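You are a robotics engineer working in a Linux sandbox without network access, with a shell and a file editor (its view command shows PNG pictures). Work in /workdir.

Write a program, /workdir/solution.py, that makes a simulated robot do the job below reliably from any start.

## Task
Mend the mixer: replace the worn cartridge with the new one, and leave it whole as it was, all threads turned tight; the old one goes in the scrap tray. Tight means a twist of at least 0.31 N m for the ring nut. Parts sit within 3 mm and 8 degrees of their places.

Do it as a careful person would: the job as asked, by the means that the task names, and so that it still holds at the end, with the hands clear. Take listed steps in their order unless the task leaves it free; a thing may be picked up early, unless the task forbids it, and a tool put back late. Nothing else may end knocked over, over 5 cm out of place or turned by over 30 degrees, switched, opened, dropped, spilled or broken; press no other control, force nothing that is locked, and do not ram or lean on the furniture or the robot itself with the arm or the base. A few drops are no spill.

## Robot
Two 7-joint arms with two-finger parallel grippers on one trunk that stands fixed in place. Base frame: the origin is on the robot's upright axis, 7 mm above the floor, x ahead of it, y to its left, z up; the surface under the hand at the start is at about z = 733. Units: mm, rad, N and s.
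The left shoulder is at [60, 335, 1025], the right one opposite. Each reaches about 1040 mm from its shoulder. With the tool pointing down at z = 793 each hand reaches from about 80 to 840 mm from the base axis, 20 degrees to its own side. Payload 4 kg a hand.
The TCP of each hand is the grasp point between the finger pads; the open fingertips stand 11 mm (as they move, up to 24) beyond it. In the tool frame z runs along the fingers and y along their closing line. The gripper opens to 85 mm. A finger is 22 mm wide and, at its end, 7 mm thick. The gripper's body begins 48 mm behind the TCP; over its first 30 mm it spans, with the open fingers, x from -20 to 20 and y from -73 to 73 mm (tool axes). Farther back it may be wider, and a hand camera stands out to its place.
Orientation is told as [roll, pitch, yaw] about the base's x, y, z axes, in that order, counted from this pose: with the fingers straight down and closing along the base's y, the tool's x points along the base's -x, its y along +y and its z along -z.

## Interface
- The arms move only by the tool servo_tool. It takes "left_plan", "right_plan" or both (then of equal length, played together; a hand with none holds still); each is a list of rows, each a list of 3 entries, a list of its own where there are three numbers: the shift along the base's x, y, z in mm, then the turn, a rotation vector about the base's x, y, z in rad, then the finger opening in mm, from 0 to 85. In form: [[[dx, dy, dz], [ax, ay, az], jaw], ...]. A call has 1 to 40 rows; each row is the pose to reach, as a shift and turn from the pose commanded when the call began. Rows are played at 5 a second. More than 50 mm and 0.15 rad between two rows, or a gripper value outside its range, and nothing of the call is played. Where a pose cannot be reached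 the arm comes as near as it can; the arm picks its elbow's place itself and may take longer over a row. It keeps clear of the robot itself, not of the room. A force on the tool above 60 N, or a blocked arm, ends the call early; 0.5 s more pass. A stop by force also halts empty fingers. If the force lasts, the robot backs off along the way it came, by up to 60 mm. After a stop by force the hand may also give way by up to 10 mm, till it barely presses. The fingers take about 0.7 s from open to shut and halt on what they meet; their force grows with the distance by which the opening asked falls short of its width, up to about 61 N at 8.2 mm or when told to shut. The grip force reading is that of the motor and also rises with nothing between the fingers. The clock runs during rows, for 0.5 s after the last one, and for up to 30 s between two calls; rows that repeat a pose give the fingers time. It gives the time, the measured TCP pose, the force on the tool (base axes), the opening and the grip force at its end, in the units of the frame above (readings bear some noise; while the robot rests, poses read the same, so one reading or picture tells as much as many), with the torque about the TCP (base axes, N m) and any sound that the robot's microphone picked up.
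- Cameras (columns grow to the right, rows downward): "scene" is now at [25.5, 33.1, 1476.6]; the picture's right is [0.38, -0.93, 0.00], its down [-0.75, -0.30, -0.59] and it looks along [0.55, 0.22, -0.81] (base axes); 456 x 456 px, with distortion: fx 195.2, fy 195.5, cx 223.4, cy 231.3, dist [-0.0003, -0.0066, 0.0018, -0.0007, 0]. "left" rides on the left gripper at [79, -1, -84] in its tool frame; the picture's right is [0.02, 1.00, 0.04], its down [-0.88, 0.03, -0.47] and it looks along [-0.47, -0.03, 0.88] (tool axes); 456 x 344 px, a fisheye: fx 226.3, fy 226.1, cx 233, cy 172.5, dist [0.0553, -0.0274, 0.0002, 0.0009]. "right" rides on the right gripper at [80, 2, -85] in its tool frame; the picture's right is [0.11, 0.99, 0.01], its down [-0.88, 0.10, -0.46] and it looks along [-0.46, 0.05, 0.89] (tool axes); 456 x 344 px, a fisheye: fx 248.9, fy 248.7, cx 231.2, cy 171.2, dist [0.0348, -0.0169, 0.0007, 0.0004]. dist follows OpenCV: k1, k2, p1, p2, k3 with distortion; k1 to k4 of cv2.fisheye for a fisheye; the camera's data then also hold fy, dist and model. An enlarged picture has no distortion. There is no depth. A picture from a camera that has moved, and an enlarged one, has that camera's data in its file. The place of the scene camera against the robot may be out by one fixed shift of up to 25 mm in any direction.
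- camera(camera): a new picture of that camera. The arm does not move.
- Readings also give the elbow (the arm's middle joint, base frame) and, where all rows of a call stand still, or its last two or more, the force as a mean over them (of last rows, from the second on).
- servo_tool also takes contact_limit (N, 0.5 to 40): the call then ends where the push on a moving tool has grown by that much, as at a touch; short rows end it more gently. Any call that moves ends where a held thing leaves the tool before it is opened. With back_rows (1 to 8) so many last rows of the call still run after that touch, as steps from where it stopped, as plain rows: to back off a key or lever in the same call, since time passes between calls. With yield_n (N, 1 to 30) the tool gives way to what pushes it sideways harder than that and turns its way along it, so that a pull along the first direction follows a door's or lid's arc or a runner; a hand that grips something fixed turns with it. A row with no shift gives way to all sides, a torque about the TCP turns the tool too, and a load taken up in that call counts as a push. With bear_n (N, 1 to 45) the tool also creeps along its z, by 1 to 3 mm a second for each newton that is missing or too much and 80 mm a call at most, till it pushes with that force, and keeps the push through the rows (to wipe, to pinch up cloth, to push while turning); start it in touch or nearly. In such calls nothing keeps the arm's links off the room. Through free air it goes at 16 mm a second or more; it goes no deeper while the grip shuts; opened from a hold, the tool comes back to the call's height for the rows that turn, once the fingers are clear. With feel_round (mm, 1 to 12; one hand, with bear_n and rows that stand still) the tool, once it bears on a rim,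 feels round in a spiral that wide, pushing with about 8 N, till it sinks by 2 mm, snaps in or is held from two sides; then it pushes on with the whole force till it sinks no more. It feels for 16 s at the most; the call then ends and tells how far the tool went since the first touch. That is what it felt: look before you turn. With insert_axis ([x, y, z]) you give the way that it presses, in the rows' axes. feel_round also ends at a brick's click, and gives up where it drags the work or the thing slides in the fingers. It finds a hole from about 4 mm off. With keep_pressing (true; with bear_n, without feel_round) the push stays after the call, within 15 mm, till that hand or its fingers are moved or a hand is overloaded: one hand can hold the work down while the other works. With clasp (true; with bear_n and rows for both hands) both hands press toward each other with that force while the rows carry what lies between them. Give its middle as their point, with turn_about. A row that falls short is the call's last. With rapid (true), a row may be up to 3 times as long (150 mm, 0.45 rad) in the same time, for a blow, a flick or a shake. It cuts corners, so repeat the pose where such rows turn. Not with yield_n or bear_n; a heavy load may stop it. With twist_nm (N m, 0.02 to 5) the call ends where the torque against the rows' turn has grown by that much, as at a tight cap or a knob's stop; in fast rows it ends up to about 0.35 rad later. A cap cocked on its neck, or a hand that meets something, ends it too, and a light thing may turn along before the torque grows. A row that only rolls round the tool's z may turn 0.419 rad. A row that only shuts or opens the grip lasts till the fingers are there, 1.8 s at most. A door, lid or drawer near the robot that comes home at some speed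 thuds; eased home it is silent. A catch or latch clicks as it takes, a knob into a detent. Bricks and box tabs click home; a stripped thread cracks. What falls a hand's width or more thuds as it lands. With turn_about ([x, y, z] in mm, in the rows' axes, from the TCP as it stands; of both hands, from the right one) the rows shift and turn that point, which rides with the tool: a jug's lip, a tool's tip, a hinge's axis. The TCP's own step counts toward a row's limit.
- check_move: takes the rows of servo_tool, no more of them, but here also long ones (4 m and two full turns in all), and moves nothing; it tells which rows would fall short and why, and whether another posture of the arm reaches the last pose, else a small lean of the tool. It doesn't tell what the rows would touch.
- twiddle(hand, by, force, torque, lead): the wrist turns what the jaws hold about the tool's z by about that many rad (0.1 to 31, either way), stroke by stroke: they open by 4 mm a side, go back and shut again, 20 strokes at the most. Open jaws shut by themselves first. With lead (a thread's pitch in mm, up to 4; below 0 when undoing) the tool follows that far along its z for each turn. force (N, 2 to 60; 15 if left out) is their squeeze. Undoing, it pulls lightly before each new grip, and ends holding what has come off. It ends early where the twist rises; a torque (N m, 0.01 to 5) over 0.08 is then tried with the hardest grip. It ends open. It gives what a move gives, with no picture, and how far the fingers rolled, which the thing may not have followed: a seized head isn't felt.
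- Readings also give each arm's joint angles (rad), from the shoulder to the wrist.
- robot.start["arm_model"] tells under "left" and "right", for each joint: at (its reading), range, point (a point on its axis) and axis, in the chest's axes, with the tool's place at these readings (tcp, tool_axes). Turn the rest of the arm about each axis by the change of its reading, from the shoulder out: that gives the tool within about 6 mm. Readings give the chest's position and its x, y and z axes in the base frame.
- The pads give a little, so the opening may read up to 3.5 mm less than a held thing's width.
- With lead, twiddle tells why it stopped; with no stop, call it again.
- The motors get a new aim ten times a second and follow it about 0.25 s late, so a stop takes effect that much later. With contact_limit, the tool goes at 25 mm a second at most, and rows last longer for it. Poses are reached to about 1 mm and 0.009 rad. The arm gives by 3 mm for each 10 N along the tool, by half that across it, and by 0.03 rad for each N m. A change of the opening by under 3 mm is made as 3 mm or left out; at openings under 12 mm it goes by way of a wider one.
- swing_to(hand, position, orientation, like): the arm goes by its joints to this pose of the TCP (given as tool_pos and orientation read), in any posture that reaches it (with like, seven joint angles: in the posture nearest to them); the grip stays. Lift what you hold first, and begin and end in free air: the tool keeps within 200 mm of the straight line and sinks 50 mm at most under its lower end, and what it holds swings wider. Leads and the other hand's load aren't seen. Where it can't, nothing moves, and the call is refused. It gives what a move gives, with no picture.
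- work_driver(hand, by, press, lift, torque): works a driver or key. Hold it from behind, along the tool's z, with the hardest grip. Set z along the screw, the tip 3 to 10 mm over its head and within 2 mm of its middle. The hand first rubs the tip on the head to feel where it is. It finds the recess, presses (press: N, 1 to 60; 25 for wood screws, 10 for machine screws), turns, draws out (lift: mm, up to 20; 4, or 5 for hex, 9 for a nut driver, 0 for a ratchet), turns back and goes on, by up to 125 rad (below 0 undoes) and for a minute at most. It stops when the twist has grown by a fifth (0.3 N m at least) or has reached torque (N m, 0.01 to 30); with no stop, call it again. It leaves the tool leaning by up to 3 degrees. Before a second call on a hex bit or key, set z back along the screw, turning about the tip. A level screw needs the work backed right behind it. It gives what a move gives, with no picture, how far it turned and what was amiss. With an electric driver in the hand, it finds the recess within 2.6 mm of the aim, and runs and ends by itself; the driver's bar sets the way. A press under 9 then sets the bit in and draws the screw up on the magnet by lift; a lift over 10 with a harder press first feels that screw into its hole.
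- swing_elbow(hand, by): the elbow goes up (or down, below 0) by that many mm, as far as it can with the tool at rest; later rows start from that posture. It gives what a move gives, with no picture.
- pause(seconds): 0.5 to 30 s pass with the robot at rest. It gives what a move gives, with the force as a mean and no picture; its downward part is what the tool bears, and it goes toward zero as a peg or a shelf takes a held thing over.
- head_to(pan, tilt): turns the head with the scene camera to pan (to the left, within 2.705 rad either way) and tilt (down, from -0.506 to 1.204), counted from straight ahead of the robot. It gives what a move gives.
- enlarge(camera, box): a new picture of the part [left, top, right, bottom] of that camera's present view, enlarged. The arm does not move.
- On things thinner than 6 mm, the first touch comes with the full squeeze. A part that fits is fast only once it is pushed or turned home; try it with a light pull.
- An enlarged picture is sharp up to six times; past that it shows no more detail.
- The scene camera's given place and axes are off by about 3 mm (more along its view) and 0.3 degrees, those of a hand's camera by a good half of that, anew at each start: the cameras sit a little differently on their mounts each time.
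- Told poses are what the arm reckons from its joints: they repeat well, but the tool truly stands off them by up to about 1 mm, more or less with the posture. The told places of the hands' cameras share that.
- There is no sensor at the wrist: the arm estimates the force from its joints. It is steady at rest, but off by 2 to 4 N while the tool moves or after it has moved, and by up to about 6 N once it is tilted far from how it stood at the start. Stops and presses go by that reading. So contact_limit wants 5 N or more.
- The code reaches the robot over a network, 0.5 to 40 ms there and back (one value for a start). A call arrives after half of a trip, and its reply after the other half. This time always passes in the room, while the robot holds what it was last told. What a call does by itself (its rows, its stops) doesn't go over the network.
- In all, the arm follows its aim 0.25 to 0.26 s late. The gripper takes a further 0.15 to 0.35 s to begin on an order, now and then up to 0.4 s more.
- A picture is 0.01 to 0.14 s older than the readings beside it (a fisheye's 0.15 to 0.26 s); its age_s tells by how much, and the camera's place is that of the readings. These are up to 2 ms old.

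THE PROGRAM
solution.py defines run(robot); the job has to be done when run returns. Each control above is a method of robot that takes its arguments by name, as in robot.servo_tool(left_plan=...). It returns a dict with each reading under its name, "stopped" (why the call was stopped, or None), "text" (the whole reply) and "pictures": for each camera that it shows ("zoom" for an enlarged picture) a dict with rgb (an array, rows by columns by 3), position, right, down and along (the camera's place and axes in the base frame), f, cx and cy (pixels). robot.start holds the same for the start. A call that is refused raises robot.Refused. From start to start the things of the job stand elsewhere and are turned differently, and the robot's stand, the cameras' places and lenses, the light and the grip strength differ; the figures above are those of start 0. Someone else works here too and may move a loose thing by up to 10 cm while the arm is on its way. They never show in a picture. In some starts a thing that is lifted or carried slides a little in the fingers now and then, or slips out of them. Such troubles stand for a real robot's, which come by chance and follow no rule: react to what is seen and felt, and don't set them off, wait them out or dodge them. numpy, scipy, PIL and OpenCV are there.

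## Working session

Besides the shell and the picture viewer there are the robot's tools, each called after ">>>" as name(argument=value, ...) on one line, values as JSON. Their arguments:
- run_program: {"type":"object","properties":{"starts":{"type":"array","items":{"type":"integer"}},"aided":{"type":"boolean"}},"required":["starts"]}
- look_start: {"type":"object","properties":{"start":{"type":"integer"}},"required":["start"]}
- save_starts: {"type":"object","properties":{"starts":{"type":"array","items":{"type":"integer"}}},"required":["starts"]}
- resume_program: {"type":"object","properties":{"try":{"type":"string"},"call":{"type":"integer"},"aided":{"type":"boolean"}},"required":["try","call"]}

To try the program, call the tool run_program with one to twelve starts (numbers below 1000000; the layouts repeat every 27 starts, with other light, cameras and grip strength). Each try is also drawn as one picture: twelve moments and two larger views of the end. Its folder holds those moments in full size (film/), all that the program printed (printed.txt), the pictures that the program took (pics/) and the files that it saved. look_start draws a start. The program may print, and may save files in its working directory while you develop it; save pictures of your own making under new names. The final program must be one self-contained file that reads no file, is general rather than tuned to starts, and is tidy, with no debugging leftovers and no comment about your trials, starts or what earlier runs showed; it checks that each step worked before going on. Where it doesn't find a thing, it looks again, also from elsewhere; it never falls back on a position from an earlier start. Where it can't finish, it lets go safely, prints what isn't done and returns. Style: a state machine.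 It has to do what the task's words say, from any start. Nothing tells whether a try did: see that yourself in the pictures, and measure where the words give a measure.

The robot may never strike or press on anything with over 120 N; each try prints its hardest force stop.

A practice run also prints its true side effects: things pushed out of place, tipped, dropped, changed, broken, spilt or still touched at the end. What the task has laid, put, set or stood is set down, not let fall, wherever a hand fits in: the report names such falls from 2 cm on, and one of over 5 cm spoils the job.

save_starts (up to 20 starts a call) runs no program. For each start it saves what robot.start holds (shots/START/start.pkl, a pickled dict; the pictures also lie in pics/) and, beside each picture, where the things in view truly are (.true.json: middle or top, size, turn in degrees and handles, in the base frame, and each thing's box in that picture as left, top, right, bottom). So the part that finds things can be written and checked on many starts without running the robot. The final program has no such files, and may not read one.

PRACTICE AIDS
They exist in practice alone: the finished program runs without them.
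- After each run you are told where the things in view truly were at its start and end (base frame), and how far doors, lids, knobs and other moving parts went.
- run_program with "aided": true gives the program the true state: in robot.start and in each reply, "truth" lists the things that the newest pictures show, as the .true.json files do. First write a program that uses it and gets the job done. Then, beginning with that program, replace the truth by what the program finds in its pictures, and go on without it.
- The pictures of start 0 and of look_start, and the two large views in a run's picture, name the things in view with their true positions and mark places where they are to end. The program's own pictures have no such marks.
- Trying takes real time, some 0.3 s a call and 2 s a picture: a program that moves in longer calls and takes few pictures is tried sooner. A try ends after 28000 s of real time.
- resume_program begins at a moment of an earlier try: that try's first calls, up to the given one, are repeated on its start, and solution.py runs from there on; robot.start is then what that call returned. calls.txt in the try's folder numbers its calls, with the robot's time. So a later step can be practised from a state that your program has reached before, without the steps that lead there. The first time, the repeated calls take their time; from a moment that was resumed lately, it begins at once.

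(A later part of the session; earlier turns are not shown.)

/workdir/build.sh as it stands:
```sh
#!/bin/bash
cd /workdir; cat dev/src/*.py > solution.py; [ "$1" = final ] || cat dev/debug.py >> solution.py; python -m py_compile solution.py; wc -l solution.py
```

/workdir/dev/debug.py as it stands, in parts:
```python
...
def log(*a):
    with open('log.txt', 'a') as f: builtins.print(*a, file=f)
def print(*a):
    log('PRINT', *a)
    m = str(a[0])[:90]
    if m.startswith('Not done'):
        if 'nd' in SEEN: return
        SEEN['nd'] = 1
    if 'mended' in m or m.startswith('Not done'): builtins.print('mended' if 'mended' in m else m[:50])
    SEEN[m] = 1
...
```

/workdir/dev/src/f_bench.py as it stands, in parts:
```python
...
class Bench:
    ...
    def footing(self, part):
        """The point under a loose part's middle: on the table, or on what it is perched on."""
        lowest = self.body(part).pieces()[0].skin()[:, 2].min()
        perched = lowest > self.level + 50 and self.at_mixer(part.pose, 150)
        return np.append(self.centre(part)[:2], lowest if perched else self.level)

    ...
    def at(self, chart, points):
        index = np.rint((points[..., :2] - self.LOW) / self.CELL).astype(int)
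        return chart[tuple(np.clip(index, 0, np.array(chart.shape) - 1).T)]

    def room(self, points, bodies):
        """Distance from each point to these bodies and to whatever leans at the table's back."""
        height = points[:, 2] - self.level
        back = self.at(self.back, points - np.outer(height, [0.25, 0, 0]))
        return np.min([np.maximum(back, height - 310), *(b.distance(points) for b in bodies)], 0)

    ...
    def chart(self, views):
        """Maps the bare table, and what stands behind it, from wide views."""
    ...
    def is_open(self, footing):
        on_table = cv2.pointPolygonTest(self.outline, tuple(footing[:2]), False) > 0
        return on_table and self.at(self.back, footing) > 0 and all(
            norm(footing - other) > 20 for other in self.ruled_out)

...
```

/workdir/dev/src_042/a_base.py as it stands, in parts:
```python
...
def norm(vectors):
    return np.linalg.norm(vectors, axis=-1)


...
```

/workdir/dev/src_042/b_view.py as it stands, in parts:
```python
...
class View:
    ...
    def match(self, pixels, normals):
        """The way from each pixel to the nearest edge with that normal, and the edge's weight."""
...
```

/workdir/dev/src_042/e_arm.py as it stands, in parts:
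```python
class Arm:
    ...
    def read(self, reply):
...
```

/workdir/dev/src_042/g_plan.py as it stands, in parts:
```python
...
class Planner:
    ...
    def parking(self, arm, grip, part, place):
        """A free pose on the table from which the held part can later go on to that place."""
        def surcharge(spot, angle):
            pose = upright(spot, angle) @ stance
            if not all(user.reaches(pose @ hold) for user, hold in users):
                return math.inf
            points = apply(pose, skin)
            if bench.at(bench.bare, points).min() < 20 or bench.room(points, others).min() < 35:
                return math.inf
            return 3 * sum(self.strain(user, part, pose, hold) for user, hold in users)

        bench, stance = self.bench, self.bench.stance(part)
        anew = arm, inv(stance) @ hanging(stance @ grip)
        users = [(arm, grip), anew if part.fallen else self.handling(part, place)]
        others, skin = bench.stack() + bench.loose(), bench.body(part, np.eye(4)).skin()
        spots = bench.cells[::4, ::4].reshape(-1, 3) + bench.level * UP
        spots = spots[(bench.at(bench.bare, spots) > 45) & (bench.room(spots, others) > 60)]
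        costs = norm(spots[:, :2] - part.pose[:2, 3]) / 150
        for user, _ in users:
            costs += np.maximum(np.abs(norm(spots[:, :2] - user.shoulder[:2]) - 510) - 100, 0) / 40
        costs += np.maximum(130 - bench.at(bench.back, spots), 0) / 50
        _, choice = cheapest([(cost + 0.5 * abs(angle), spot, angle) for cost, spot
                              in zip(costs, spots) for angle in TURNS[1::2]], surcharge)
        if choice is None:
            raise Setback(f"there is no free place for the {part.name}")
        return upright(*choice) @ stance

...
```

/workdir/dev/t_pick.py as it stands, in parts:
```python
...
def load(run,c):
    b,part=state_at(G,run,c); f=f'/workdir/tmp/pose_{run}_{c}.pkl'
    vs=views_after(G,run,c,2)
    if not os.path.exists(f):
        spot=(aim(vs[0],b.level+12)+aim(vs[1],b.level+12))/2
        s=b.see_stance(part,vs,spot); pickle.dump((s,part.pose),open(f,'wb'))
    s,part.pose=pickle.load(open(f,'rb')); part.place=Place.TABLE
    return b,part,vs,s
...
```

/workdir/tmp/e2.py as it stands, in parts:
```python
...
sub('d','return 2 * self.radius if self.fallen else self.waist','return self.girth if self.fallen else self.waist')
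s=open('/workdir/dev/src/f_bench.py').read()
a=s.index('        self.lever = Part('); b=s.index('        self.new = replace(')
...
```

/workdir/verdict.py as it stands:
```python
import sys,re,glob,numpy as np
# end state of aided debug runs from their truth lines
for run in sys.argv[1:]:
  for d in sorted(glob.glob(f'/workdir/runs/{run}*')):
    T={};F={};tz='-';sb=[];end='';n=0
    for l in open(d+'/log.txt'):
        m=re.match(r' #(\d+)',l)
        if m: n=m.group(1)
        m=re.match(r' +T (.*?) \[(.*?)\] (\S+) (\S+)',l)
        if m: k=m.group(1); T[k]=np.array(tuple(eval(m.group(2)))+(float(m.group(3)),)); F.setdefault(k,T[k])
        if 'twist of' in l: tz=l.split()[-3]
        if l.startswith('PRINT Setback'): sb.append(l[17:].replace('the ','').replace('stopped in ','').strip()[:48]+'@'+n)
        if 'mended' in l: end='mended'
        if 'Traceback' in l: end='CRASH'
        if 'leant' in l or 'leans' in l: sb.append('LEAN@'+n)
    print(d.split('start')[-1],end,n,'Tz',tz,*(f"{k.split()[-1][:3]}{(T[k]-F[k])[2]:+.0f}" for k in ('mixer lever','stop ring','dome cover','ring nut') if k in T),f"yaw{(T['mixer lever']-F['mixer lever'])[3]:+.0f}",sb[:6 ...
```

View /workdir/runs/046_start52/film.png

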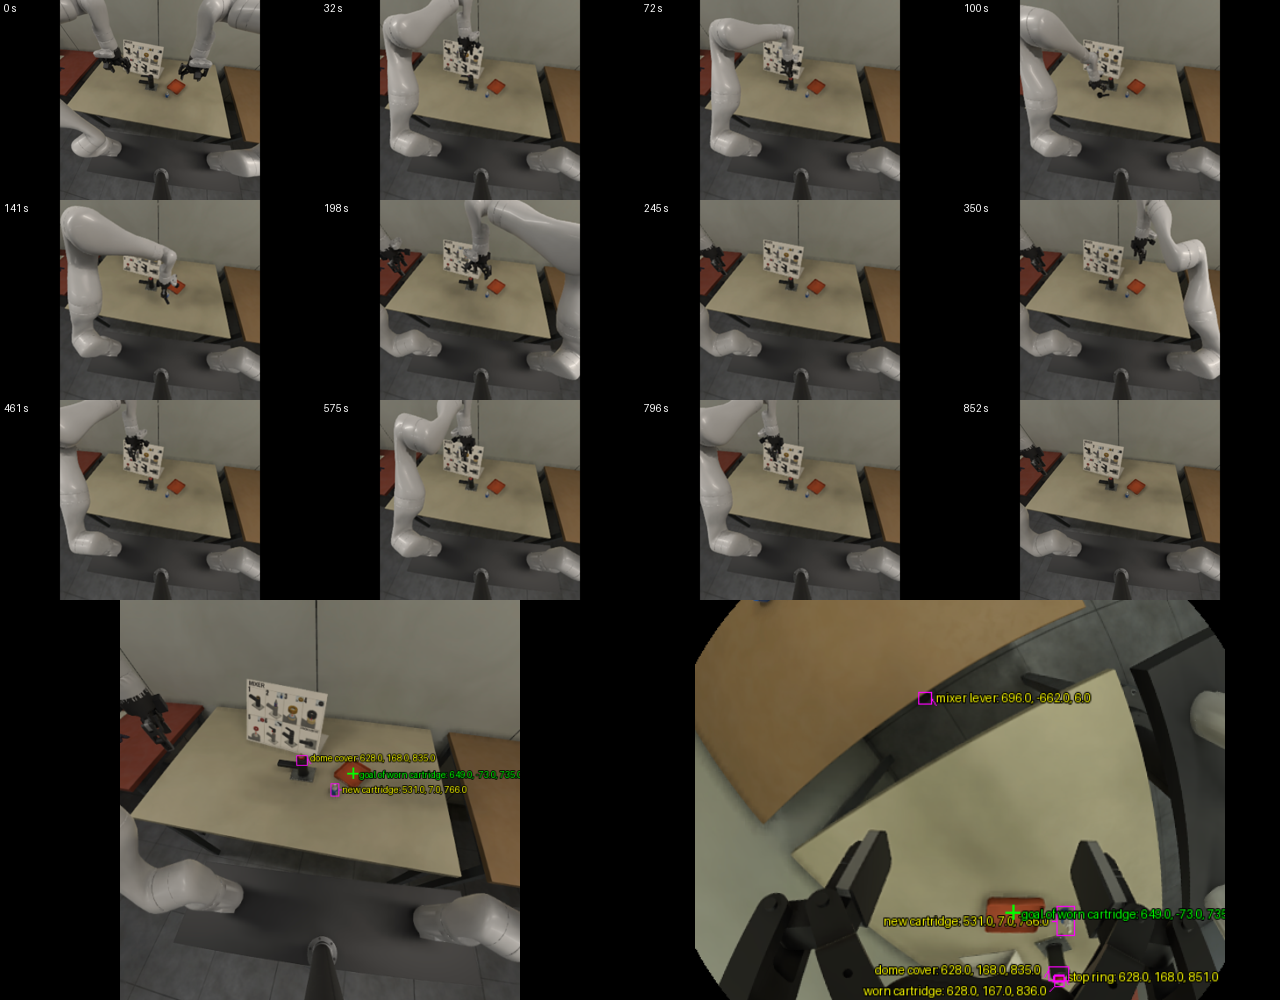

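```bash
cd /workdir && python seg.py 046_start52 86 101 "T mixer lever" Q | cut -c1-185 | head -50; sed -n 1,68p dev/src/g_plan.py; sed -n 200,260p dev/src/g_plan.py
```

```text
 #86 r t162.8 10x[-0.1 45.1 0.1|0 0 0.00|85] {'contact_limit': 12} -> 459.9 -0.1 883.8 | -1.572 0.000 3.140 F -1.9 -1.3 1.4 Tz -0.25 gap 85.3 gf 0.0 q -0.3 1.2 -0.5 1.9 -1.4 1
 #87 r t165.0 2x[0.0 0.0 0.0|0 0 0.00|0] -> 459.7 -0.9 883.2 | -1.572 -0.002 3.140 F -1.7 0.0 1.5 Tz -0.23 gap 50.4 gf 51.1 q -0.3 1.2 -0.5 1.9 -1.4 1.1 1.5
== separate lever call 87 t 165.0
 #88 l t166.5 2x[0.0 0.0 0.0|0 0 0.00|85] -> 459.6 33.5 884.1 | 0.192 1.564 1.763 F 0.2 5.2 -1.5 Tz -0.41 gap 85.3 gf 0.0 q -0.8 1.7 -1.2 1.9 -0.4 0.4 2.2
 T mixer lever [433.0, 9.0, 898.0] 0.0 90 [848.0, 948.0]
 #89 l t168.8 9x[-0.4 165.7 0.7|0 0 0.00|85] -> 459.9 199.4 884.5 | 0.131 1.564 1.704 F -1.1 2.9 -0.7 Tz -0.19 gap 85.3 gf 0.1 q -1.1 1.6 -1.1 1.8 -0.3 0.9 2.2
 #90 r t169.6 1x[0.0 -0.0 0.0|0 0 0.00|0] -> 459.7 -0.8 883.0 | -1.572 0.000 3.140 F -1.4 0.3 1.1 Tz -0.16 gap 50.4 gf 51.0 q -0.3 1.2 -0.5 1.9 -1.4 1.1 1.5
 #91 l t173.3 16x[0.0 0.0 0.0|1.57 0 -0.00|85] -> 460.0 198.2 884.8 | 0.002 0.003 1.572 F 0.1 -0.7 -1.4 Tz 0.01 gap 85.3 gf 0.0 q 0.0 0.5 -0.4 1.8 0.3 0.9 1.0
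 #92 r t177.0 16x[0.0 0.0 0.0|-1.57 0 0.00|0] -> 459.9 -1.1 882.9 | 0.000 0.000 3.140 F -1.2 -0.4 -0.8 Tz 0.09 gap 50.4 gf 50.5 q 0.9 0.7 0.3 1.5 -0.2 1.0 -0.5
 T mixer lever [433.0, 14.0, 873.0] -30.0 0 [857.0, 888.0]
 #93 l t179.5 10x[0.0 0.0 223.3|0 0 0.00|85] -> 459.4 199.0 1108.4 | 0.002 0.003 1.572 F -1.0 -1.2 0.1 Tz -0.08 gap 85.3 gf 0.0 q -0.0 0.3 -0.5 1.3 0.1 1.5 1.1
 T mixer lever [433.0, 14.0, 873.0] -30.0 1 [857.0, 888.0]
 #94 swing l t181.8 -> 444.3 539.3 1083.2 | 0.000 0.000 1.941 F -0.6 -0.9 -1.2 Tz -0.09 gap 85.3 gf 0.1 q -0.5 0.3 -0.0 1.4 0.0 1.5 1.7
== park lever call 94 t 181.8
 #96 r t183.4 5x[0.3 61.3 0.0|-0.02 0.01 -0.00|0] -> 459.7 60.2 882.7 | 0.021 -0.009 3.138 F -2.3 -0.5 0.2 Tz 0.16 gap 50.4 gf 50.9 q 1.0 0.8 0.3 1.3 -0.2 1.1 -0.6
 T mixer lever [433.0, 75.0, 872.0] -30.0 1 [857.0, 888.0]
 #97 r t184.8 7x[0.2 0.1 -100.4|0 0 0.00|0] -> 460.3 61.1 793.7 | 0.014 -0.012 3.138 F 0.2 0.0 -0.1 Tz 0.0 gap 39.5 gf 0.0 q 0.9 0.9 0.3 1.4 -0.3 0.9 -0.6 STOP row 5 : the hel
 T mixer lever [279.0, -46.0, 759.0] -82.0 119 [720.0, 798.0]
PRINT Setback in PARK: row 5 : the held thing left the tool; the commanded pose is now the measured one
== recover lever call 97 t 184.8
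 #98 r t185.7 2x[0.0 0.0 0.0|0 0 0.00|0] -> 460.3 60.9 794.0 | 0.014 -0.012 3.138 F 0.4 -0.5 0.2 Tz -0.08 gap 0.0 gf 41.9 q 0.9 0.9 0.3 1.4 -0.3 0.9 -0.6 {'heard': 'thud, thud
 T mixer lever [592.0, -295.0, 7.0] 158.0 24 [-31.0, 45.0]
 #99 r t187.6 2x[0.0 0.0 0.0|0 0 0.00|66] -> 460.3 60.9 793.9 | 0.014 -0.012 3.138 F 0.4 -0.5 0.2 Tz -0.07 gap 66.3 gf 0.1 q 0.9 0.9 0.3 1.4 -0.3 0.9 -0.6 {'heard': 'thud'}
 T mixer lever [696.0, -662.0, 6.0] 108.0 0 [-9.0, 21.0]
 #100 r t189.2 5x[0.5 0.6 40.0|0 0 0.00|66] -> 460.9 61.4 834.0 | 0.014 -0.012 3.138 F -0.6 -0.4 -1.8 Tz -0.06 gap 66.3 gf 0.0 q 1.0 0.8 0.3 1.4 -0.3 1.0 -0.6
== find lever call 100 t 189.2
# ---------------------------------------------------------------- choosing grips, places and ways

def cheapest(options, surcharge):
    """Of (cost, *choice) options the one whose cost plus surcharge(*choice) is least.

    Returns that sum and the choice, or infinity and None.
    """
    best = math.inf, None
    for cost, *choice in sorted(options, key=first):
        if cost >= best[0]:
            break
        best = min(best, (cost + surcharge(*choice), choice), key=first)
    return best


def covers_top(grip):
    """True if this grip leaves no room for another hand at the part's top."""
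    return grip[2, 2] < -0.1 or grip[2, 3] > 25


class Planner:
    """Picks tool poses that an arm reaches and that keep the hand clear of other things.

    A grip is the pose of the tool in the frame of the part that it holds.
    """

    PLAY = 16                       # by which the open fingers are wider than a part
    RELAY = 6.0                     # cost of putting a part down on the way and taking it anew

    def __init__(self, bench, arms):
        self.bench, self.arms = bench, arms
        self.tried = []             # tool poses of earlier picks, so that a retry differs

    @property
    def worker(self):
        """The arm that works at the mixer."""
        return self.nearest(self.bench.mixer[:3, 3])

    def nearest(self, point):
        return min(self.arms, key=lambda arm: norm(arm.shoulder - point))

    def opening(self, part):
        return min(round(part.width * self.bench.size + self.PLAY), 85)

    def backed(self, tool, rise):
        """The tool pose drawn back that high: straight up at the mixer, else along the fingers."""
        if self.bench.at_mixer(tool):
            return shift(z=rise) @ tool
        return tool @ shift(z=rise / min(tool[2, 2], -0.5))

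    def strain(self, arm, part, pose, grip):
        """How awkward it is to take the part from this pose, or put it there, with this grip."""
        bench, tool, hand = self.bench, pose @ grip, hand_skin(self.opening(part))
        hover = self.backed(tool, part.lift)
        if not (arm.reaches(tool) and arm.reaches(hover)):
            return math.inf
        if apply(tool, hand[hand[:, 2] < -18])[:, 2].min() < bench.level + 6:
            return math.inf
        load = bench.body(part, inv(grip)).skin()[::4]
        way = [tool, between(tool, hover, 0.5), hover, shift(z=30) @ hover]
        points = np.concatenate([apply(step, hand) for step in way]
                                + [apply(step, load) for step in way[2:]])
        points[:, 2] = np.maximum(points[:, 2], bench.level + 9)    # low floors do not count
        fixed = [bench.spout()] if bench.at_mixer(pose, 2) else bench.stack()
        room = bench.room(points, fixed + bench.loose(but=part)).min()
        if room < 3:
            return math.inf
        return 15 / min(room, 25) - 0.6 + 2 * max(abs(arm.spin(tool)) - 2.15, 0)
            return spin, in_sight(point + circle(15, 0, 12), eye, self.bench.stack()).mean(), tool

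        def merit(pair):
            (spin_a, seen_a, _), (spin_b, seen_b, _) = pair
            return 3 * (seen_a + seen_b) - abs(spin_a + 1.4) / 3 - abs(spin_b - 1.4) / 3

        above = point + height * UP
        outward = arm.bearing(tool_pose(above)) + math.pi
        pairs = combinations(map(option, around(2.1, 0.7)), 2)
        return [tool for _, _, tool in max(pairs, key=merit)]

    def stroke(self, arm, direction):
        """How far the hand at the nut can turn that way."""
        nut, angle = self.bench.nut, 0.0
        grip = inv(self.bench.seat(nut)) @ arm.aim
        while abs(angle) < 2.7:
            pose = self.bench.seat(nut) @ turn(z=angle + 0.2 * direction)
            if self.strain(arm, nut, pose, grip) > 1.5 or arm.spin(pose @ grip) * direction > 1.9:
                break
            angle += 0.2 * direction
        return angle

    def route(self, arm, goal):
        """The lowest way to the goal on which the hand and its load pass over everything."""
        load = [apply(inv(arm.pose), body.skin()[::3]) for body in self.bench.held() if not arm.jaw]
        skin = np.concatenate([hand_skin(round(max(arm.gap, arm.jaw))), *load])
        others = self.bench.stack() + self.bench.loose()
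        for height in max(arm.aim[2, 3], goal[2, 3]) + np.arange(0, 400, 12):
            corners = arm.route(goal, height)
            poses = [between(a, b, share) for a, b in zip(corners, corners[1:-1])
                     for share in np.linspace(0, 1, 2 + int(np.dot(apart(a, b), [0.06, 6])))]
            points = np.concatenate([apply(pose, skin) for pose in poses])
            if self.bench.room(points, others).min() > 18:
                return corners
        raise Setback("there is no clear way")
```

```bash
cd /workdir && cat > rolls.py <<'E'
import sys,re,glob,numpy as np,pickle,cv2
from scipy import ndimage
D=[];P=[]
for d in sorted(glob.glob('/workdir/runs/0[2-9]*')):
    try: L=open(d+'/log.txt').read().split('\n'); bare,back=pickle.load(open(d+'/chart.pkl','rb'))
    except Exception: continue
    lab,n=ndimage.label(bare>10); k=np.argmax(np.bincount(lab.ravel())[1:])+1
    hull=cv2.convexHull((np.argwhere(lab==k)*5+[200,-1100]).astype(np.int32))
    edge=lambda p: cv2.pointPolygonTest(hull,(float(p[0]),float(p[1])),True)
    ev=None; part=st=''; pos=None; parks=[]
    for l in L:
        m=re.match(r'== (\w+) (.*) call',l)
        if m:
            if st=='park' and m.group(1)=='choose' and pos is not None: parks.append(round(edge(pos)))
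            st,part=m.groups()
            if ev and st in('pick_up','give_up','choose'):
                if ev[2] is not None: D.append((round(np.linalg.norm(ev[2][:2]-ev[1][:2])),ev[0].split()[-1][:4],round(ev[1][2]-740),round(edge(ev[1])),d[-12:].replace('start','').strip('/')))
                ev=None
        m=re.search(r'-> (\S+) (\S+) (\S+)',l)
        if m and l.startswith(' #'): pos=np.array([float(x) for x in m.groups()])
        if l.startswith('PRINT Setback') and ('left the tool' in l) and not any('DROP' in x for x in L): ev=[part,pos,None]
        m=re.match(r' +T (.*?) \[(.*?)\]',l)
        if m and ev and m.group(1).endswith(ev[0]): ev[2]=np.array(eval(m.group(2)))
    if d.split('/')[-1][:3] in('041','046','043'): P.append((d[-12:].replace('start','').strip('/'),int(hull[:,0,0].min()),parks))
for x in sorted(D): print(*x,end=' | ')
print()
for p in P: print(*p,end=' | ')
E
python rolls.py
```

```text
3 cart 83 217 043_44 | 7 cart 84 288 028_89 | 19 ring 190 312 032_113 | 31 leve 178 289 041_194 | 64 cart 193 334 028_30 | 67 nut 179 272 033_140 | 71 leve 188 235 046_52 | 88 cart 235 129 028_90 | 94 leve 195 332 041_191 | 119 nut 178 203 033_121 | 121 leve 190 230 028_82 | 165 leve 188 345 028_82 | 208 leve 194 229 032_114 | 231 leve 178 344 046_72 | 263 leve 178 347 033_135 | 761 leve 54 190 046_52 | 
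041_189 230 [227, 354, 305, 203] | 041_190 300 [226, 241, 308, 162, 171] | 041_191 335 [222, 264, 300, 163] | 041_192 325 [240, 208, 291, 143] | 041_193 240 [240, 239, 298, 397] | 041_194 265 [290, 247, 147, 193] | 041_195 200 [228, 236, 266, 187, 160] | 041_196 250 [198, 304, 181, 229] | 041_197 335 [236, 248, 266, 161, 223] | 041_198 260 [251, 180, 345, 120] | 041_199 315 [231, 241, 154, 162] | 041_200 265 [224, 309, 211, 126, 158] | 043_14 310 [234, 223, 316, 159] | 043_21 320 [234, 287, 140, 138] | 043_25 260 [237, 305, 200, 227] | 043_41 305 [235, 225, 317, 160] | 043_42 215 [223, 290, 193, 240, 123] | 043_43 215 [231, 286, 306, 215, 214] | 043_44 300 [229, 236, 277, 151] | 043_45 350 [238, 245, 156, 104] | 043_46 200 [254, 351, 317, 245] | 043_47 330 [223, 291, 184, 190] | 043_49 220 [240, 417, 320, 181] | 043_50 230 [221, 208, 347, 184] | 046_42 215 [224, 233, 239, 161, 192] | 046_48 315 [234, 289, 139, 138] | 046_51 285 [200, 277, 180, 230] | 046_52 260 [] | 046_68 315 [234, 223, 315, 157] | 046_69 220 [221, 285, 317, 186, 138] | 046_70 210 [238, 302, 207, 379, 233] | 046_71 280 [229, 235, 276, 153, 212] | 046_72 335 [236, 244, 154, 101, 109] | 046_73 200 [261, 360, 312, 241] | 046_74 325 [226, 192, 305, 215] | 046_75 310 [237, 292, 160, 142] | 
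```

```bash
cd /workdir && python - <<'E'
def rep(p,a,b):
    s=open(p).read(); assert s.count(a)==1,a
    open(p,'w').write(s.replace(a,b))
rep('dev/src/f_bench.py','''        on_table = cv2.pointPolygonTest(self.outline, tuple(footing[:2]), False) > 0
        return on_table and self.at(self.back, footing) > 0 and all(''','''        return self.inset(footing) > 0 and self.at(self.back, footing) > 0 and all(''')
rep('dev/src/f_bench.py','''    def room(self, points, bodies):''','''    def inset(self, point):
        """How far the point lies within the table's edge."""
        return cv2.pointPolygonTest(self.outline, tuple(map(float, point[:2])), True)

    def room(self, points, bodies):''')
rep('dev/src/g_plan.py','''        costs += np.maximum(130 - bench.at(bench.back, spots), 0) / 50
''','''        costs += np.maximum(130 - bench.at(bench.back, spots), 0) / 50
        costs += [max(260 - bench.inset(spot), 0) / 70 for spot in spots]   # round parts roll
''')
E
./build.sh
```

```text
2180 solution.py
```

>>> run_program(starts=[52,72,76,77,78,79,95,96,98,102,192,200], aided=true)

```text
start 52: the program ran to its end; ended at 683 s after 415 calls; force stops 0; side effects: none; picture: runs/047_start52/film.png
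truly, at the start (base frame, mm): new cartridge middle [531.0, 7.0, 766.0], turned -147.0 degrees; mixer lever middle [630.0, 198.0, 862.0], turned -94.0 degrees; dome cover middle [628.0, 168.0, 835.0], turned -94.0 degrees; scrap tray top [649.0, -73.0, 735.0], turned -125.0 degrees; scrap tray middle [649.0, -73.0, 744.0], turned -125.0 degrees
truly, at the end (base frame, mm): new cartridge middle [627.0, 166.0, 836.0], turned -94.0 degrees; stop ring middle [628.0, 168.0, 851.0], turned -94.0 degrees; mixer lever middle [630.0, 198.0, 862.0], turned -94.0 degrees; ring nut middle [628.0, 168.0, 833.0], turned -100.0 degrees; dome cover middle [628.0, 168.0, 835.0], turned -94.0 degrees; worn cartridge middle [654.0, -83.0, 751.0], turned -144.0 degrees; scrap tray top [649.0, -74.0, 735.0], turned -125.0 degrees
mended

start 72: the program ran to its end; ended at 708 s after 439 calls; force stops 0; side effects: none; picture: runs/047_start72/film.png
truly, at the start (base frame, mm): new cartridge middle [548.0, 200.0, 772.0], turned 76.0 degrees; mixer lever middle [719.0, 192.0, 869.0], turned -93.0 degrees; dome cover middle [718.0, 162.0, 841.0], turned -93.0 degrees; scrap tray top [614.0, -62.0, 740.0], turned 33.0 degrees; scrap tray middle [614.0, -62.0, 751.0], turned 33.0 degrees
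truly, at the end (base frame, mm): new cartridge middle [718.0, 160.0, 842.0], turned -93.0 degrees; stop ring middle [718.0, 161.0, 857.0], turned -93.0 degrees; mixer lever middle [720.0, 192.0, 869.0], turned -93.0 degrees; ring nut middle [718.0, 162.0, 839.0], turned 157.0 degrees; dome cover middle [718.0, 162.0, 841.0], turned -92.0 degrees; worn cartridge middle [617.0, -62.0, 776.0], turned -48.0 degrees; scrap tray top [614.0, -62.0, 740.0], turned 33.0 degrees
mended

start 76: the program ran to its end; ended at 601 s after 377 calls; force stops 0; side effects: none; picture: runs/047_start76/film.png
truly, at the start (base frame, mm): new cartridge middle [669.0, 71.0, 775.0], turned 145.0 degrees; mixer lever middle [582.0, 107.0, 870.0], turned -90.0 degrees; dome cover middle [581.0, 77.0, 843.0], turned -90.0 degrees; scrap tray top [427.0, -114.0, 744.0], turned 138.0 degrees; scrap tray middle [427.0, -114.0, 754.0], turned 138.0 degrees
truly, at the end (base frame, mm): new cartridge middle [581.0, 76.0, 844.0], turned -91.0 degrees; mixer lever middle [581.0, 108.0, 870.0], turned -91.0 degrees; dome cover middle [581.0, 77.0, 843.0], turned -91.0 degrees; worn cartridge middle [428.0, -116.0, 779.0], turned -75.0 degrees; scrap tray top [427.0, -114.0, 744.0], turned 138.0 degrees
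mended

start 77: the program ran to its end; ended at 647 s after 407 calls; force stops 0; side effects: none; picture: runs/047_start77/film.png
truly, at the start (base frame, mm): new cartridge middle [476.0, 357.0, 773.0], turned 59.0 degrees; mixer lever middle [618.0, 434.0, 876.0], turned -86.0 degrees; dome cover middle [620.0, 402.0, 847.0], turned -86.0 degrees; scrap tray top [641.0, 239.0, 740.0], turned 179.0 degrees
truly, at the end (base frame, mm): new cartridge middle [619.0, 401.0, 848.0], turned -88.0 degrees; stop ring middle [620.0, 402.0, 864.0], turned -87.0 degrees; mixer lever middle [618.0, 434.0, 876.0], turned -88.0 degrees; ring nut middle [620.0, 402.0, 844.0], turned -137.0 degrees; dome cover middle [620.0, 402.0, 847.0], turned -86.0 degrees; worn cartridge middle [643.0, 239.0, 777.0], turned -27.0 degrees; scrap tray top [641.0, 239.0, 740.0], turned 179.0 degrees
mended

start 78: the program ran to its end; ended at 577 s after 363 calls; force stops 0; side effects: none; picture: runs/047_start78/film.png
truly, at the start (base frame, mm): new cartridge middle [740.0, -237.0, 773.0], turned 13.0 degrees; mixer lever middle [644.0, -36.0, 874.0], turned -94.0 degrees; dome cover middle [641.0, -67.0, 845.0], turned -94.0 degrees; scrap tray top [616.0, -343.0, 740.0], turned -106.0 degrees
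truly, at the end (base frame, mm): new cartridge middle [642.0, -68.0, 846.0], turned -94.0 degrees; mixer lever middle [644.0, -35.0, 874.0], turned -94.0 degrees; dome cover middle [641.0, -67.0, 845.0], turned -94.0 degrees; worn cartridge middle [617.0, -345.0, 777.0], turned -95.0 degrees; scrap tray top [616.0, -343.0, 740.0], turned -106.0 degrees; scrap tray middle [616.0, -343.0, 750.0], turned -106.0 degrees
mended

start 79: the program ran to its end; ended at 634 s after 403 calls; force stops 0; side effects: none; picture: runs/047_start79/film.png
truly, at the start (base frame, mm): new cartridge middle [531.0, 7.0, 766.0], turned -147.0 degrees; mixer lever middle [630.0, 198.0, 862.0], turned -94.0 degrees; dome cover middle [628.0, 168.0, 835.0], turned -94.0 degrees; scrap tray top [649.0, -73.0, 735.0], turned -125.0 degrees
truly, at the end (base frame, mm): new cartridge middle [628.0, 166.0, 836.0], turned -94.0 degrees; mixer lever middle [630.0, 198.0, 862.0], turned -94.0 degrees; dome cover middle [628.0, 168.0, 835.0], turned -93.0 degrees; worn cartridge middle [651.0, -75.0, 770.0], turned -79.0 degrees; scrap tray top [649.0, -73.0, 735.0], turned -125.0 degrees
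mended

start 95: the program ran to its end; ended at 727 s after 448 calls; force stops 0; side effects: none; picture: runs/047_start95/film.png
truly, at the start (base frame, mm): new cartridge middle [596.0, 8.0, 775.0], turned 57.0 degrees; mixer lever middle [681.0, 146.0, 875.0], turned -95.0 degrees; dome cover middle [678.0, 115.0, 847.0], turned -95.0 degrees; scrap tray top [572.0, -223.0, 743.0], turned -89.0 degrees; scrap tray middle [572.0, -223.0, 754.0], turned -89.0 degrees
truly, at the end (base frame, mm): new cartridge middle [678.0, 113.0, 848.0], turned -95.0 degrees; mixer lever middle [681.0, 146.0, 875.0], turned -95.0 degrees; ring nut middle [678.0, 115.0, 844.0], turned -179.0 degrees; dome cover middle [678.0, 115.0, 847.0], turned -96.0 degrees; worn cartridge middle [572.0, -225.0, 779.0], turned -126.0 degrees; scrap tray top [572.0, -223.0, 743.0], turned -89.0 degrees
mended

start 96: the program ran to its end; ended at 697 s after 432 calls; force stops 0; side effects: none; picture: runs/047_start96/film.png
truly, at the start (base frame, mm): new cartridge middle [530.0, 217.0, 771.0], turned 64.0 degrees; mixer lever middle [612.0, 149.0, 871.0], turned -86.0 degrees; dome cover middle [614.0, 118.0, 842.0], turned -86.0 degrees; scrap tray top [603.0, -204.0, 738.0], turned -124.0 degrees; scrap tray middle [603.0, -204.0, 748.0], turned -124.0 degrees
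truly, at the end (base frame, mm): new cartridge middle [614.0, 116.0, 844.0], turned -87.0 degrees; mixer lever middle [613.0, 149.0, 871.0], turned -87.0 degrees; dome cover middle [614.0, 118.0, 842.0], turned -85.0 degrees; worn cartridge middle [604.0, -206.0, 775.0], turned -102.0 degrees; scrap tray top [603.0, -204.0, 738.0], turned -124.0 degrees
mended

start 98: the program ran to its end; ended at 719 s after 440 calls; force stops 0; side effects: none; picture: runs/047_start98/film.png
truly, at the start (base frame, mm): new cartridge middle [603.0, -39.0, 768.0], turned 12.0 degrees; mixer lever middle [672.0, 162.0, 866.0], turned -94.0 degrees; dome cover middle [670.0, 131.0, 838.0], turned -94.0 degrees; scrap tray top [649.0, -256.0, 737.0], turned -142.0 degrees; scrap tray middle [649.0, -256.0, 746.0], turned -142.0 degrees
truly, at the end (base frame, mm): new cartridge middle [671.0, 130.0, 839.0], turned -94.0 degrees; stop ring middle [670.0, 131.0, 855.0], turned -94.0 degrees; mixer lever middle [673.0, 162.0, 866.0], turned -94.0 degrees; ring nut middle [670.0, 131.0, 836.0], turned -133.0 degrees; dome cover middle [670.0, 131.0, 838.0], turned -95.0 degrees; worn cartridge middle [651.0, -255.0, 772.0], turned 26.0 degrees; scrap tray top [649.0, -256.0, 737.0], turned -142.0 degrees
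mended

start 102: the program ran to its end; ended at 724 s after 435 calls; force stops 0; side effects: none; picture: runs/047_start102/film.png
truly, at the start (base frame, mm): new cartridge middle [800.0, 218.0, 780.0], turned 142.0 degrees; mixer lever middle [724.0, 342.0, 875.0], turned -85.0 degrees; dome cover middle [726.0, 312.0, 848.0], turned -85.0 degrees; scrap tray top [627.0, 138.0, 750.0], turned 123.0 degrees; scrap tray middle [627.0, 138.0, 760.0], turned 123.0 degrees
truly, at the end (base frame, mm): new cartridge middle [727.0, 311.0, 850.0], turned -86.0 degrees; stop ring middle [727.0, 311.0, 864.0], turned -85.0 degrees; mixer lever middle [725.0, 342.0, 876.0], turned -86.0 degrees; ring nut middle [726.0, 312.0, 846.0], turned 176.0 degrees; dome cover middle [726.0, 312.0, 848.0], turned -85.0 degrees; worn cartridge middle [629.0, 135.0, 784.0], turned -85.0 degrees; scrap tray top [627.0, 138.0, 750.0], turned 123.0 degrees
mended

start 192: the program ran to its end; ended at 616 s after 389 calls; force stops 0; side effects: none; picture: runs/047_start192/film.png
truly, at the start (base frame, mm): new cartridge middle [571.0, -33.0, 778.0], turned 13.0 degrees; mixer lever middle [701.0, 96.0, 874.0], turned -96.0 degrees; dome cover middle [698.0, 66.0, 847.0], turned -96.0 degrees; scrap tray top [581.0, -167.0, 747.0], turned -170.0 degrees; scrap tray middle [581.0, -167.0, 756.0], turned -170.0 degrees
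truly, at the end (base frame, mm): new cartridge middle [698.0, 65.0, 848.0], turned -96.0 degrees; stop ring middle [699.0, 66.0, 863.0], turned -96.0 degrees; mixer lever middle [701.0, 96.0, 875.0], turned -96.0 degrees; dome cover middle [698.0, 66.0, 847.0], turned -95.0 degrees; worn cartridge middle [581.0, -167.0, 782.0], turned -112.0 degrees; scrap tray top [581.0, -167.0, 747.0], turned -170.0 degrees
mended

start 200: the program ran to its end; ended at 809 s after 502 calls; force stops 0; side effects: none; picture: runs/047_start200/film.png
truly, at the start (base frame, mm): new cartridge middle [624.0, 5.0, 776.0], turned 127.0 degrees; mixer lever middle [636.0, 112.0, 874.0], turned -94.0 degrees; dome cover middle [633.0, 82.0, 846.0], turned -94.0 degrees; scrap tray top [481.0, -77.0, 745.0], turned 80.0 degrees; scrap tray middle [481.0, -77.0, 755.0], turned 80.0 degrees
truly, at the end (base frame, mm): new cartridge middle [633.0, 80.0, 848.0], turned -95.0 degrees; stop ring middle [634.0, 81.0, 863.0], turned -95.0 degrees; mixer lever middle [636.0, 112.0, 874.0], turned -95.0 degrees; ring nut middle [633.0, 82.0, 844.0], turned -103.0 degrees; dome cover middle [633.0, 82.0, 846.0], turned -95.0 degrees; worn cartridge middle [482.0, -79.0, 780.0], turned -99.0 degrees; scrap tray top [481.0, -77.0, 745.0], turned 80.0 degrees
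mended
```

```bash
cd /workdir; cp -r dev/src dev/src_047; python verdict.py 047 | cut -c1-260; sed -i "s/in('041','046','043')/in('047',)/" rolls.py; python rolls.py | tail -1; echo; for d in runs/047*; do echo -n "${d##*start}:$(grep -A3 '== screw' $d/log.txt | grep -o 'gf [0-9.]*' | head -1 | cut -c3-) "; done; echo; grep -n "^== \|PRINT" runs/047_start52/log.txt | sed -n '/scrap worn/,/pick_up new/p' | cut -c1-110
```

```text
102 mended 435 Tz 0.74 lev+1 rin+0 cov+0 nut+0 yaw-1 ['PICK_UP: new cartridge is not seen where it shou@215']
192 mended 389 Tz 0.62 lev+1 rin+0 cov+0 nut+0 yaw+0 
200 mended 502 Tz 0.65 lev+0 rin+0 cov+0 nut+0 yaw-1 ['PARK: row 6 (left hand): held thing left tool; c@70', 'LIFT: ring nut slipped out of fingers@180', 'FIT: row 7 (left hand): held thing left tool; co@412']
52 mended 415 Tz 0.61 lev+0 rin+0 cov+0 nut+0 yaw+0 ['SCRAP: row 6 (left hand): held thing left tool; @166']
72 mended 439 Tz 0.62 lev+0 rin+0 cov+0 nut+0 yaw+0 
76 mended 377 Tz 0.76 lev+0 rin+0 cov+0 nut+0 yaw-1 
77 mended 407 Tz 0.79 lev+0 rin+0 cov+0 nut+0 yaw-2 ['FIT: ring nut slipped out of fingers@237']
78 mended 363 Tz 0.64 lev+0 rin+0 cov+0 nut+0 yaw+0 
79 mended 403 Tz 0.63 lev+0 rin+0 cov+0 nut+0 yaw+0 
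95 mended 448 Tz 0.67 lev+0 rin+0 cov+0 nut+0 yaw+0 ['PARK: row 7 (left hand): held thing left tool; c@142']
96 mended 432 Tz 0.63 lev+0 rin+0 cov+0 nut+0 yaw-1 
98 mended 440 Tz 0.65 lev+0 rin+0 cov+0 nut+0 yaw+0 ['PICK_UP: dome cover is not seen where it should @334']
047_102 315 [237, 292, 249, 192] | 047_192 325 [253, 245, 281, 179] | 047_200 265 [289, 236, 225, 361, 164] | 047_52 260 [248, 235, 343, 378] | 047_72 340 [292, 243, 254, 214] | 047_76 220 [239, 410, 319, 380] | 047_77 245 [284, 239, 316, 226] | 047_78 280 [265, 362, 235, 227] | 047_79 260 [234, 303, 380, 279] | 047_95 310 [234, 243, 317, 209] | 047_96 220 [253, 313, 224, 359, 203] | 047_98 300 [242, 253, 208, 313, 209] | 
102: 67.3 192: 75.7 200: 43.7 52: 50.8 72: 56.9 76: 57.8 77: 58.7 78: 39.4 79: 67.9 95: 78.4 96: 91.6 98: 39.1 
279:== scrap worn cartridge call 163 t 274.0 cpu 28 size 0.9764 level 732.5
285:PRINT Setback in SCRAP: stopped in row 6 (left hand): the held thing left the tool; the commanded pose is 
286:== recover worn cartridge call 166 t 277.2 cpu 28 size 0.9764 level 732.5
290:== find worn cartridge call 169 t 281.3 cpu 28 size 0.9764 level 732.5
296:== inspect worn cartridge call 174 t 285.2 cpu 37 size 0.9764 level 732.5
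306:== pick_up worn cartridge call 184 t 307.4 cpu 47 size 0.9764 level 732.5
324:== lift worn cartridge call 196 t 339.7 cpu 55 size 0.9764 level 732.5
330:== choose worn cartridge call 198 t 341.8 cpu 56 size 0.9764 level 732.5
331:== scrap worn cartridge call 198 t 341.8 cpu 57 size 0.9764 level 732.5
359:PRINT The worn cartridge is in the scrap tray.
360:== choose new cartridge call 216 t 363.4 cpu 60 size 0.9764 level 732.5
361:== pick_up new cartridge call 216 t 363.4 cpu 60 size 0.9764 level 732.5
```

```bash
cd /workdir && ./build.sh; cat dev/drop.py >> solution.py; echo "SEED=7; WHICH='ring cover nut'; DIST=(60,200)" >> solution.py; python -m py_compile solution.py
```

```text
2180 solution.py
```

>>> run_program(starts=[41,43,45,46,47,48,49,50,51,70], aided=true)

```text
start 41: the program ran to its end; ended at 650 s after 371 calls; force stops 0; side effects: none; picture: runs/048_start41/film.png
truly, at the start (base frame, mm): new cartridge middle [596.0, 8.0, 775.0], turned 57.0 degrees; mixer lever middle [681.0, 146.0, 875.0], turned -95.0 degrees; dome cover middle [678.0, 115.0, 847.0], turned -95.0 degrees; scrap tray top [572.0, -223.0, 743.0], turned -89.0 degrees; scrap tray middle [572.0, -223.0, 754.0], turned -89.0 degrees
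truly, at the end (base frame, mm): new cartridge middle [678.0, 113.0, 848.0], turned -95.0 degrees; stop ring middle [561.0, 81.0, 743.0], turned -93.0 degrees; mixer lever middle [644.0, 332.0, 754.0], turned -95.0 degrees; ring nut middle [481.0, 40.0, 745.0], turned 33.0 degrees; dome cover middle [520.0, -60.0, 749.0], turned 18.0 degrees; worn cartridge middle [572.0, -226.0, 779.0], turned -127.0 degrees; scrap tray top [572.0, -223.0, 743.0], turned -89.0 degrees
Not done: turning the ring nut until it is felt to

start 43: the program ran to its end; ended at 636 s after 378 calls; force stops 0; side effects: none; picture: runs/048_start43/film.png
truly, at the start (base frame, mm): new cartridge middle [740.0, 164.0, 777.0], turned -13.0 degrees; mixer lever middle [625.0, 199.0, 875.0], turned -85.0 degrees; dome cover middle [628.0, 168.0, 847.0], turned -85.0 degrees; scrap tray top [607.0, -216.0, 745.0], turned -114.0 degrees
truly, at the end (base frame, mm): new cartridge middle [629.0, 167.0, 848.0], turned -86.0 degrees; stop ring middle [561.0, 339.0, 746.0], turned -85.0 degrees; mixer lever middle [538.0, 69.0, 757.0], turned -85.0 degrees; ring nut middle [481.0, -60.0, 748.0], turned -130.0 degrees; dome cover middle [502.0, 219.0, 752.0], turned -85.0 degrees; worn cartridge middle [609.0, -219.0, 781.0], turned -85.0 degrees; scrap tray top [607.0, -216.0, 746.0], turned -114.0 degrees
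Not done: turning the ring nut until it is felt to

start 45: the program ran to its end; ended at 747 s after 431 calls; force stops 0; side effects: none; picture: runs/048_start45/film.png
truly, at the start (base frame, mm): new cartridge middle [548.0, 199.0, 772.0], turned 76.0 degrees; mixer lever middle [719.0, 192.0, 869.0], turned -93.0 degrees; dome cover middle [718.0, 161.0, 841.0], turned -93.0 degrees; scrap tray top [614.0, -62.0, 740.0], turned 33.0 degrees; scrap tray middle [614.0, -62.0, 751.0], turned 33.0 degrees
truly, at the end (base frame, mm): 
Not done: turning the ring nut until it is felt to

start 46: the program ran to its end; ended at 566 s after 337 calls; force stops 0; side effects: none; picture: runs/048_start46/film.png
truly, at the start (base frame, mm): new cartridge middle [411.0, 209.0, 780.0], turned 12.0 degrees; mixer lever middle [582.0, 282.0, 876.0], turned -85.0 degrees; dome cover middle [585.0, 252.0, 849.0], turned -85.0 degrees; scrap tray top [463.0, -89.0, 750.0], turned -108.0 degrees; scrap tray middle [463.0, -89.0, 760.0], turned -108.0 degrees
truly, at the end (base frame, mm): new cartridge middle [586.0, 251.0, 851.0], turned -84.0 degrees; stop ring middle [601.0, 120.0, 749.0], turned -76.0 degrees; mixer lever middle [498.0, 150.0, 760.0], turned -85.0 degrees; ring nut middle [561.0, 41.0, 752.0], turned -4.0 degrees; dome cover middle [501.0, 420.0, 755.0], turned -95.0 degrees; worn cartridge middle [465.0, -91.0, 785.0], turned -85.0 degrees; scrap tray top [463.0, -89.0, 750.0], turned -108.0 degrees
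Not done: turning the ring nut until it is felt to

start 47: the program ran to its end; ended at 562 s after 336 calls; force stops 0; side effects: none; picture: runs/048_start47/film.png
truly, at the start (base frame, mm): new cartridge middle [639.0, 20.0, 785.0], turned -62.0 degrees; mixer lever middle [694.0, 149.0, 884.0], turned -94.0 degrees; dome cover middle [692.0, 118.0, 856.0], turned -94.0 degrees; scrap tray top [587.0, -119.0, 754.0], turned -89.0 degrees; scrap tray middle [587.0, -119.0, 764.0], turned -89.0 degrees
truly, at the end (base frame, mm): new cartridge middle [693.0, 116.0, 858.0], turned -94.0 degrees; stop ring middle [580.0, 218.0, 754.0], turned -93.0 degrees; mixer lever middle [609.0, 326.0, 765.0], turned -125.0 degrees; ring nut middle [481.0, 40.0, 756.0], turned -93.0 degrees; dome cover middle [560.0, 99.0, 760.0], turned -90.0 degrees; worn cartridge middle [588.0, -122.0, 790.0], turned -94.0 degrees; scrap tray top [587.0, -119.0, 754.0], turned -89.0 degrees
Not done: turning the ring nut until it is felt to

start 48: the program ran to its end; ended at 701 s after 392 calls; force stops 0; side effects: none; picture: runs/048_start48/film.png
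truly, at the start (base frame, mm): new cartridge middle [800.0, 218.0, 780.0], turned 142.0 degrees; mixer lever middle [724.0, 342.0, 875.0], turned -85.0 degrees; dome cover middle [726.0, 312.0, 848.0], turned -85.0 degrees; scrap tray top [627.0, 138.0, 750.0], turned 123.0 degrees
truly, at the end (base frame, mm): new cartridge middle [727.0, 311.0, 850.0], turned -84.0 degrees; stop ring middle [616.0, 530.0, 750.0], turned -125.0 degrees; mixer lever middle [593.0, 369.0, 760.0], turned -78.0 degrees; ring nut middle [540.0, 3.0, 752.0], turned 77.0 degrees; dome cover middle [601.0, 580.0, 756.0], turned -95.0 degrees; worn cartridge middle [619.0, 140.0, 766.0], turned -113.0 degrees; scrap tray top [627.0, 138.0, 750.0], turned 123.0 degrees
Not done: turning the ring nut until it is felt to

start 49: the program ran to its end; ended at 637 s after 364 calls; force stops 0; side effects: none; picture: runs/048_start49/film.png
truly, at the start (base frame, mm): new cartridge middle [669.0, 71.0, 775.0], turned 145.0 degrees; mixer lever middle [582.0, 107.0, 870.0], turned -90.0 degrees; dome cover middle [581.0, 77.0, 843.0], turned -90.0 degrees; scrap tray top [427.0, -114.0, 744.0], turned 138.0 degrees; scrap tray middle [427.0, -114.0, 754.0], turned 138.0 degrees
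truly, at the end (base frame, mm): new cartridge middle [582.0, 76.0, 844.0], turned -90.0 degrees; stop ring middle [660.0, 238.0, 744.0], turned -64.0 degrees; mixer lever middle [460.0, 149.0, 755.0], turned -91.0 degrees; ring nut middle [559.0, -41.0, 747.0], turned -36.0 degrees; dome cover middle [520.0, 280.0, 750.0], turned 125.0 degrees; worn cartridge middle [428.0, -115.0, 779.0], turned -76.0 degrees; scrap tray top [427.0, -114.0, 744.0], turned 138.0 degrees
Not done: turning the ring nut until it is felt to

start 50: the program ran to its end; ended at 647 s after 376 calls; force stops 0; side effects: none; picture: runs/048_start50/film.png
truly, at the start (base frame, mm): new cartridge middle [476.0, 357.0, 773.0], turned 59.0 degrees; mixer lever middle [618.0, 434.0, 876.0], turned -86.0 degrees; dome cover middle [620.0, 402.0, 847.0], turned -86.0 degrees; scrap tray top [641.0, 239.0, 740.0], turned 179.0 degrees; scrap tray middle [641.0, 239.0, 750.0], turned 179.0 degrees
truly, at the end (base frame, mm): new cartridge middle [620.0, 400.0, 848.0], turned -86.0 degrees; stop ring middle [499.0, 480.0, 741.0], turned -86.0 degrees; mixer lever middle [537.0, 613.0, 752.0], turned -87.0 degrees; ring nut middle [480.0, -19.0, 743.0], turned -176.0 degrees; dome cover middle [560.0, 20.0, 747.0], turned 65.0 degrees; worn cartridge middle [648.0, 237.0, 777.0], turned -27.0 degrees; scrap tray top [645.0, 237.0, 740.0], turned 178.0 degrees
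Not done: turning the ring nut until it is felt to

start 51: the program ran to its end; ended at 560 s after 333 calls; force stops 0; side effects: none; picture: runs/048_start51/film.png
truly, at the start (base frame, mm): new cartridge middle [740.0, -237.0, 773.0], turned 13.0 degrees; mixer lever middle [644.0, -35.0, 874.0], turned -94.0 degrees; dome cover middle [641.0, -67.0, 845.0], turned -94.0 degrees; scrap tray top [616.0, -343.0, 740.0], turned -106.0 degrees; scrap tray middle [616.0, -343.0, 750.0], turned -106.0 degrees
truly, at the end (base frame, mm): new cartridge middle [642.0, -68.0, 847.0], turned -94.0 degrees; stop ring middle [601.0, -202.0, 741.0], turned -96.0 degrees; mixer lever middle [506.0, -12.0, 752.0], turned -64.0 degrees; ring nut middle [481.0, 120.0, 743.0], turned 132.0 degrees; dome cover middle [520.0, -160.0, 747.0], turned -95.0 degrees; worn cartridge middle [617.0, -345.0, 777.0], turned -94.0 degrees; scrap tray top [616.0, -343.0, 740.0], turned -106.0 degrees; scrap tray middle [616.0, -343.0, 750.0], turned -106.0 degrees
Not done: turning the ring nut until it is felt to

start 70: the program ran to its end; ended at 627 s after 371 calls; force stops 0; side effects: none; picture: runs/048_start70/film.png
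truly, at the start (base frame, mm): new cartridge middle [740.0, 163.0, 777.0], turned -13.0 degrees; mixer lever middle [626.0, 199.0, 875.0], turned -85.0 degrees; dome cover middle [628.0, 168.0, 847.0], turned -85.0 degrees; scrap tray top [607.0, -217.0, 745.0], turned -114.0 degrees; scrap tray middle [607.0, -217.0, 755.0], turned -114.0 degrees
truly, at the end (base frame, mm): new cartridge middle [629.0, 167.0, 848.0], turned -85.0 degrees; stop ring middle [501.0, 200.0, 746.0], turned -76.0 degrees; mixer lever middle [538.0, 71.0, 757.0], turned -85.0 degrees; ring nut middle [500.0, 301.0, 748.0], turned -64.0 degrees; dome cover middle [501.0, -80.0, 752.0], turned 153.0 degrees; worn cartridge middle [608.0, -219.0, 781.0], turned -85.0 degrees; scrap tray top [607.0, -217.0, 746.0], turned -114.0 degrees
Not done: turning the ring nut until it is felt to
```

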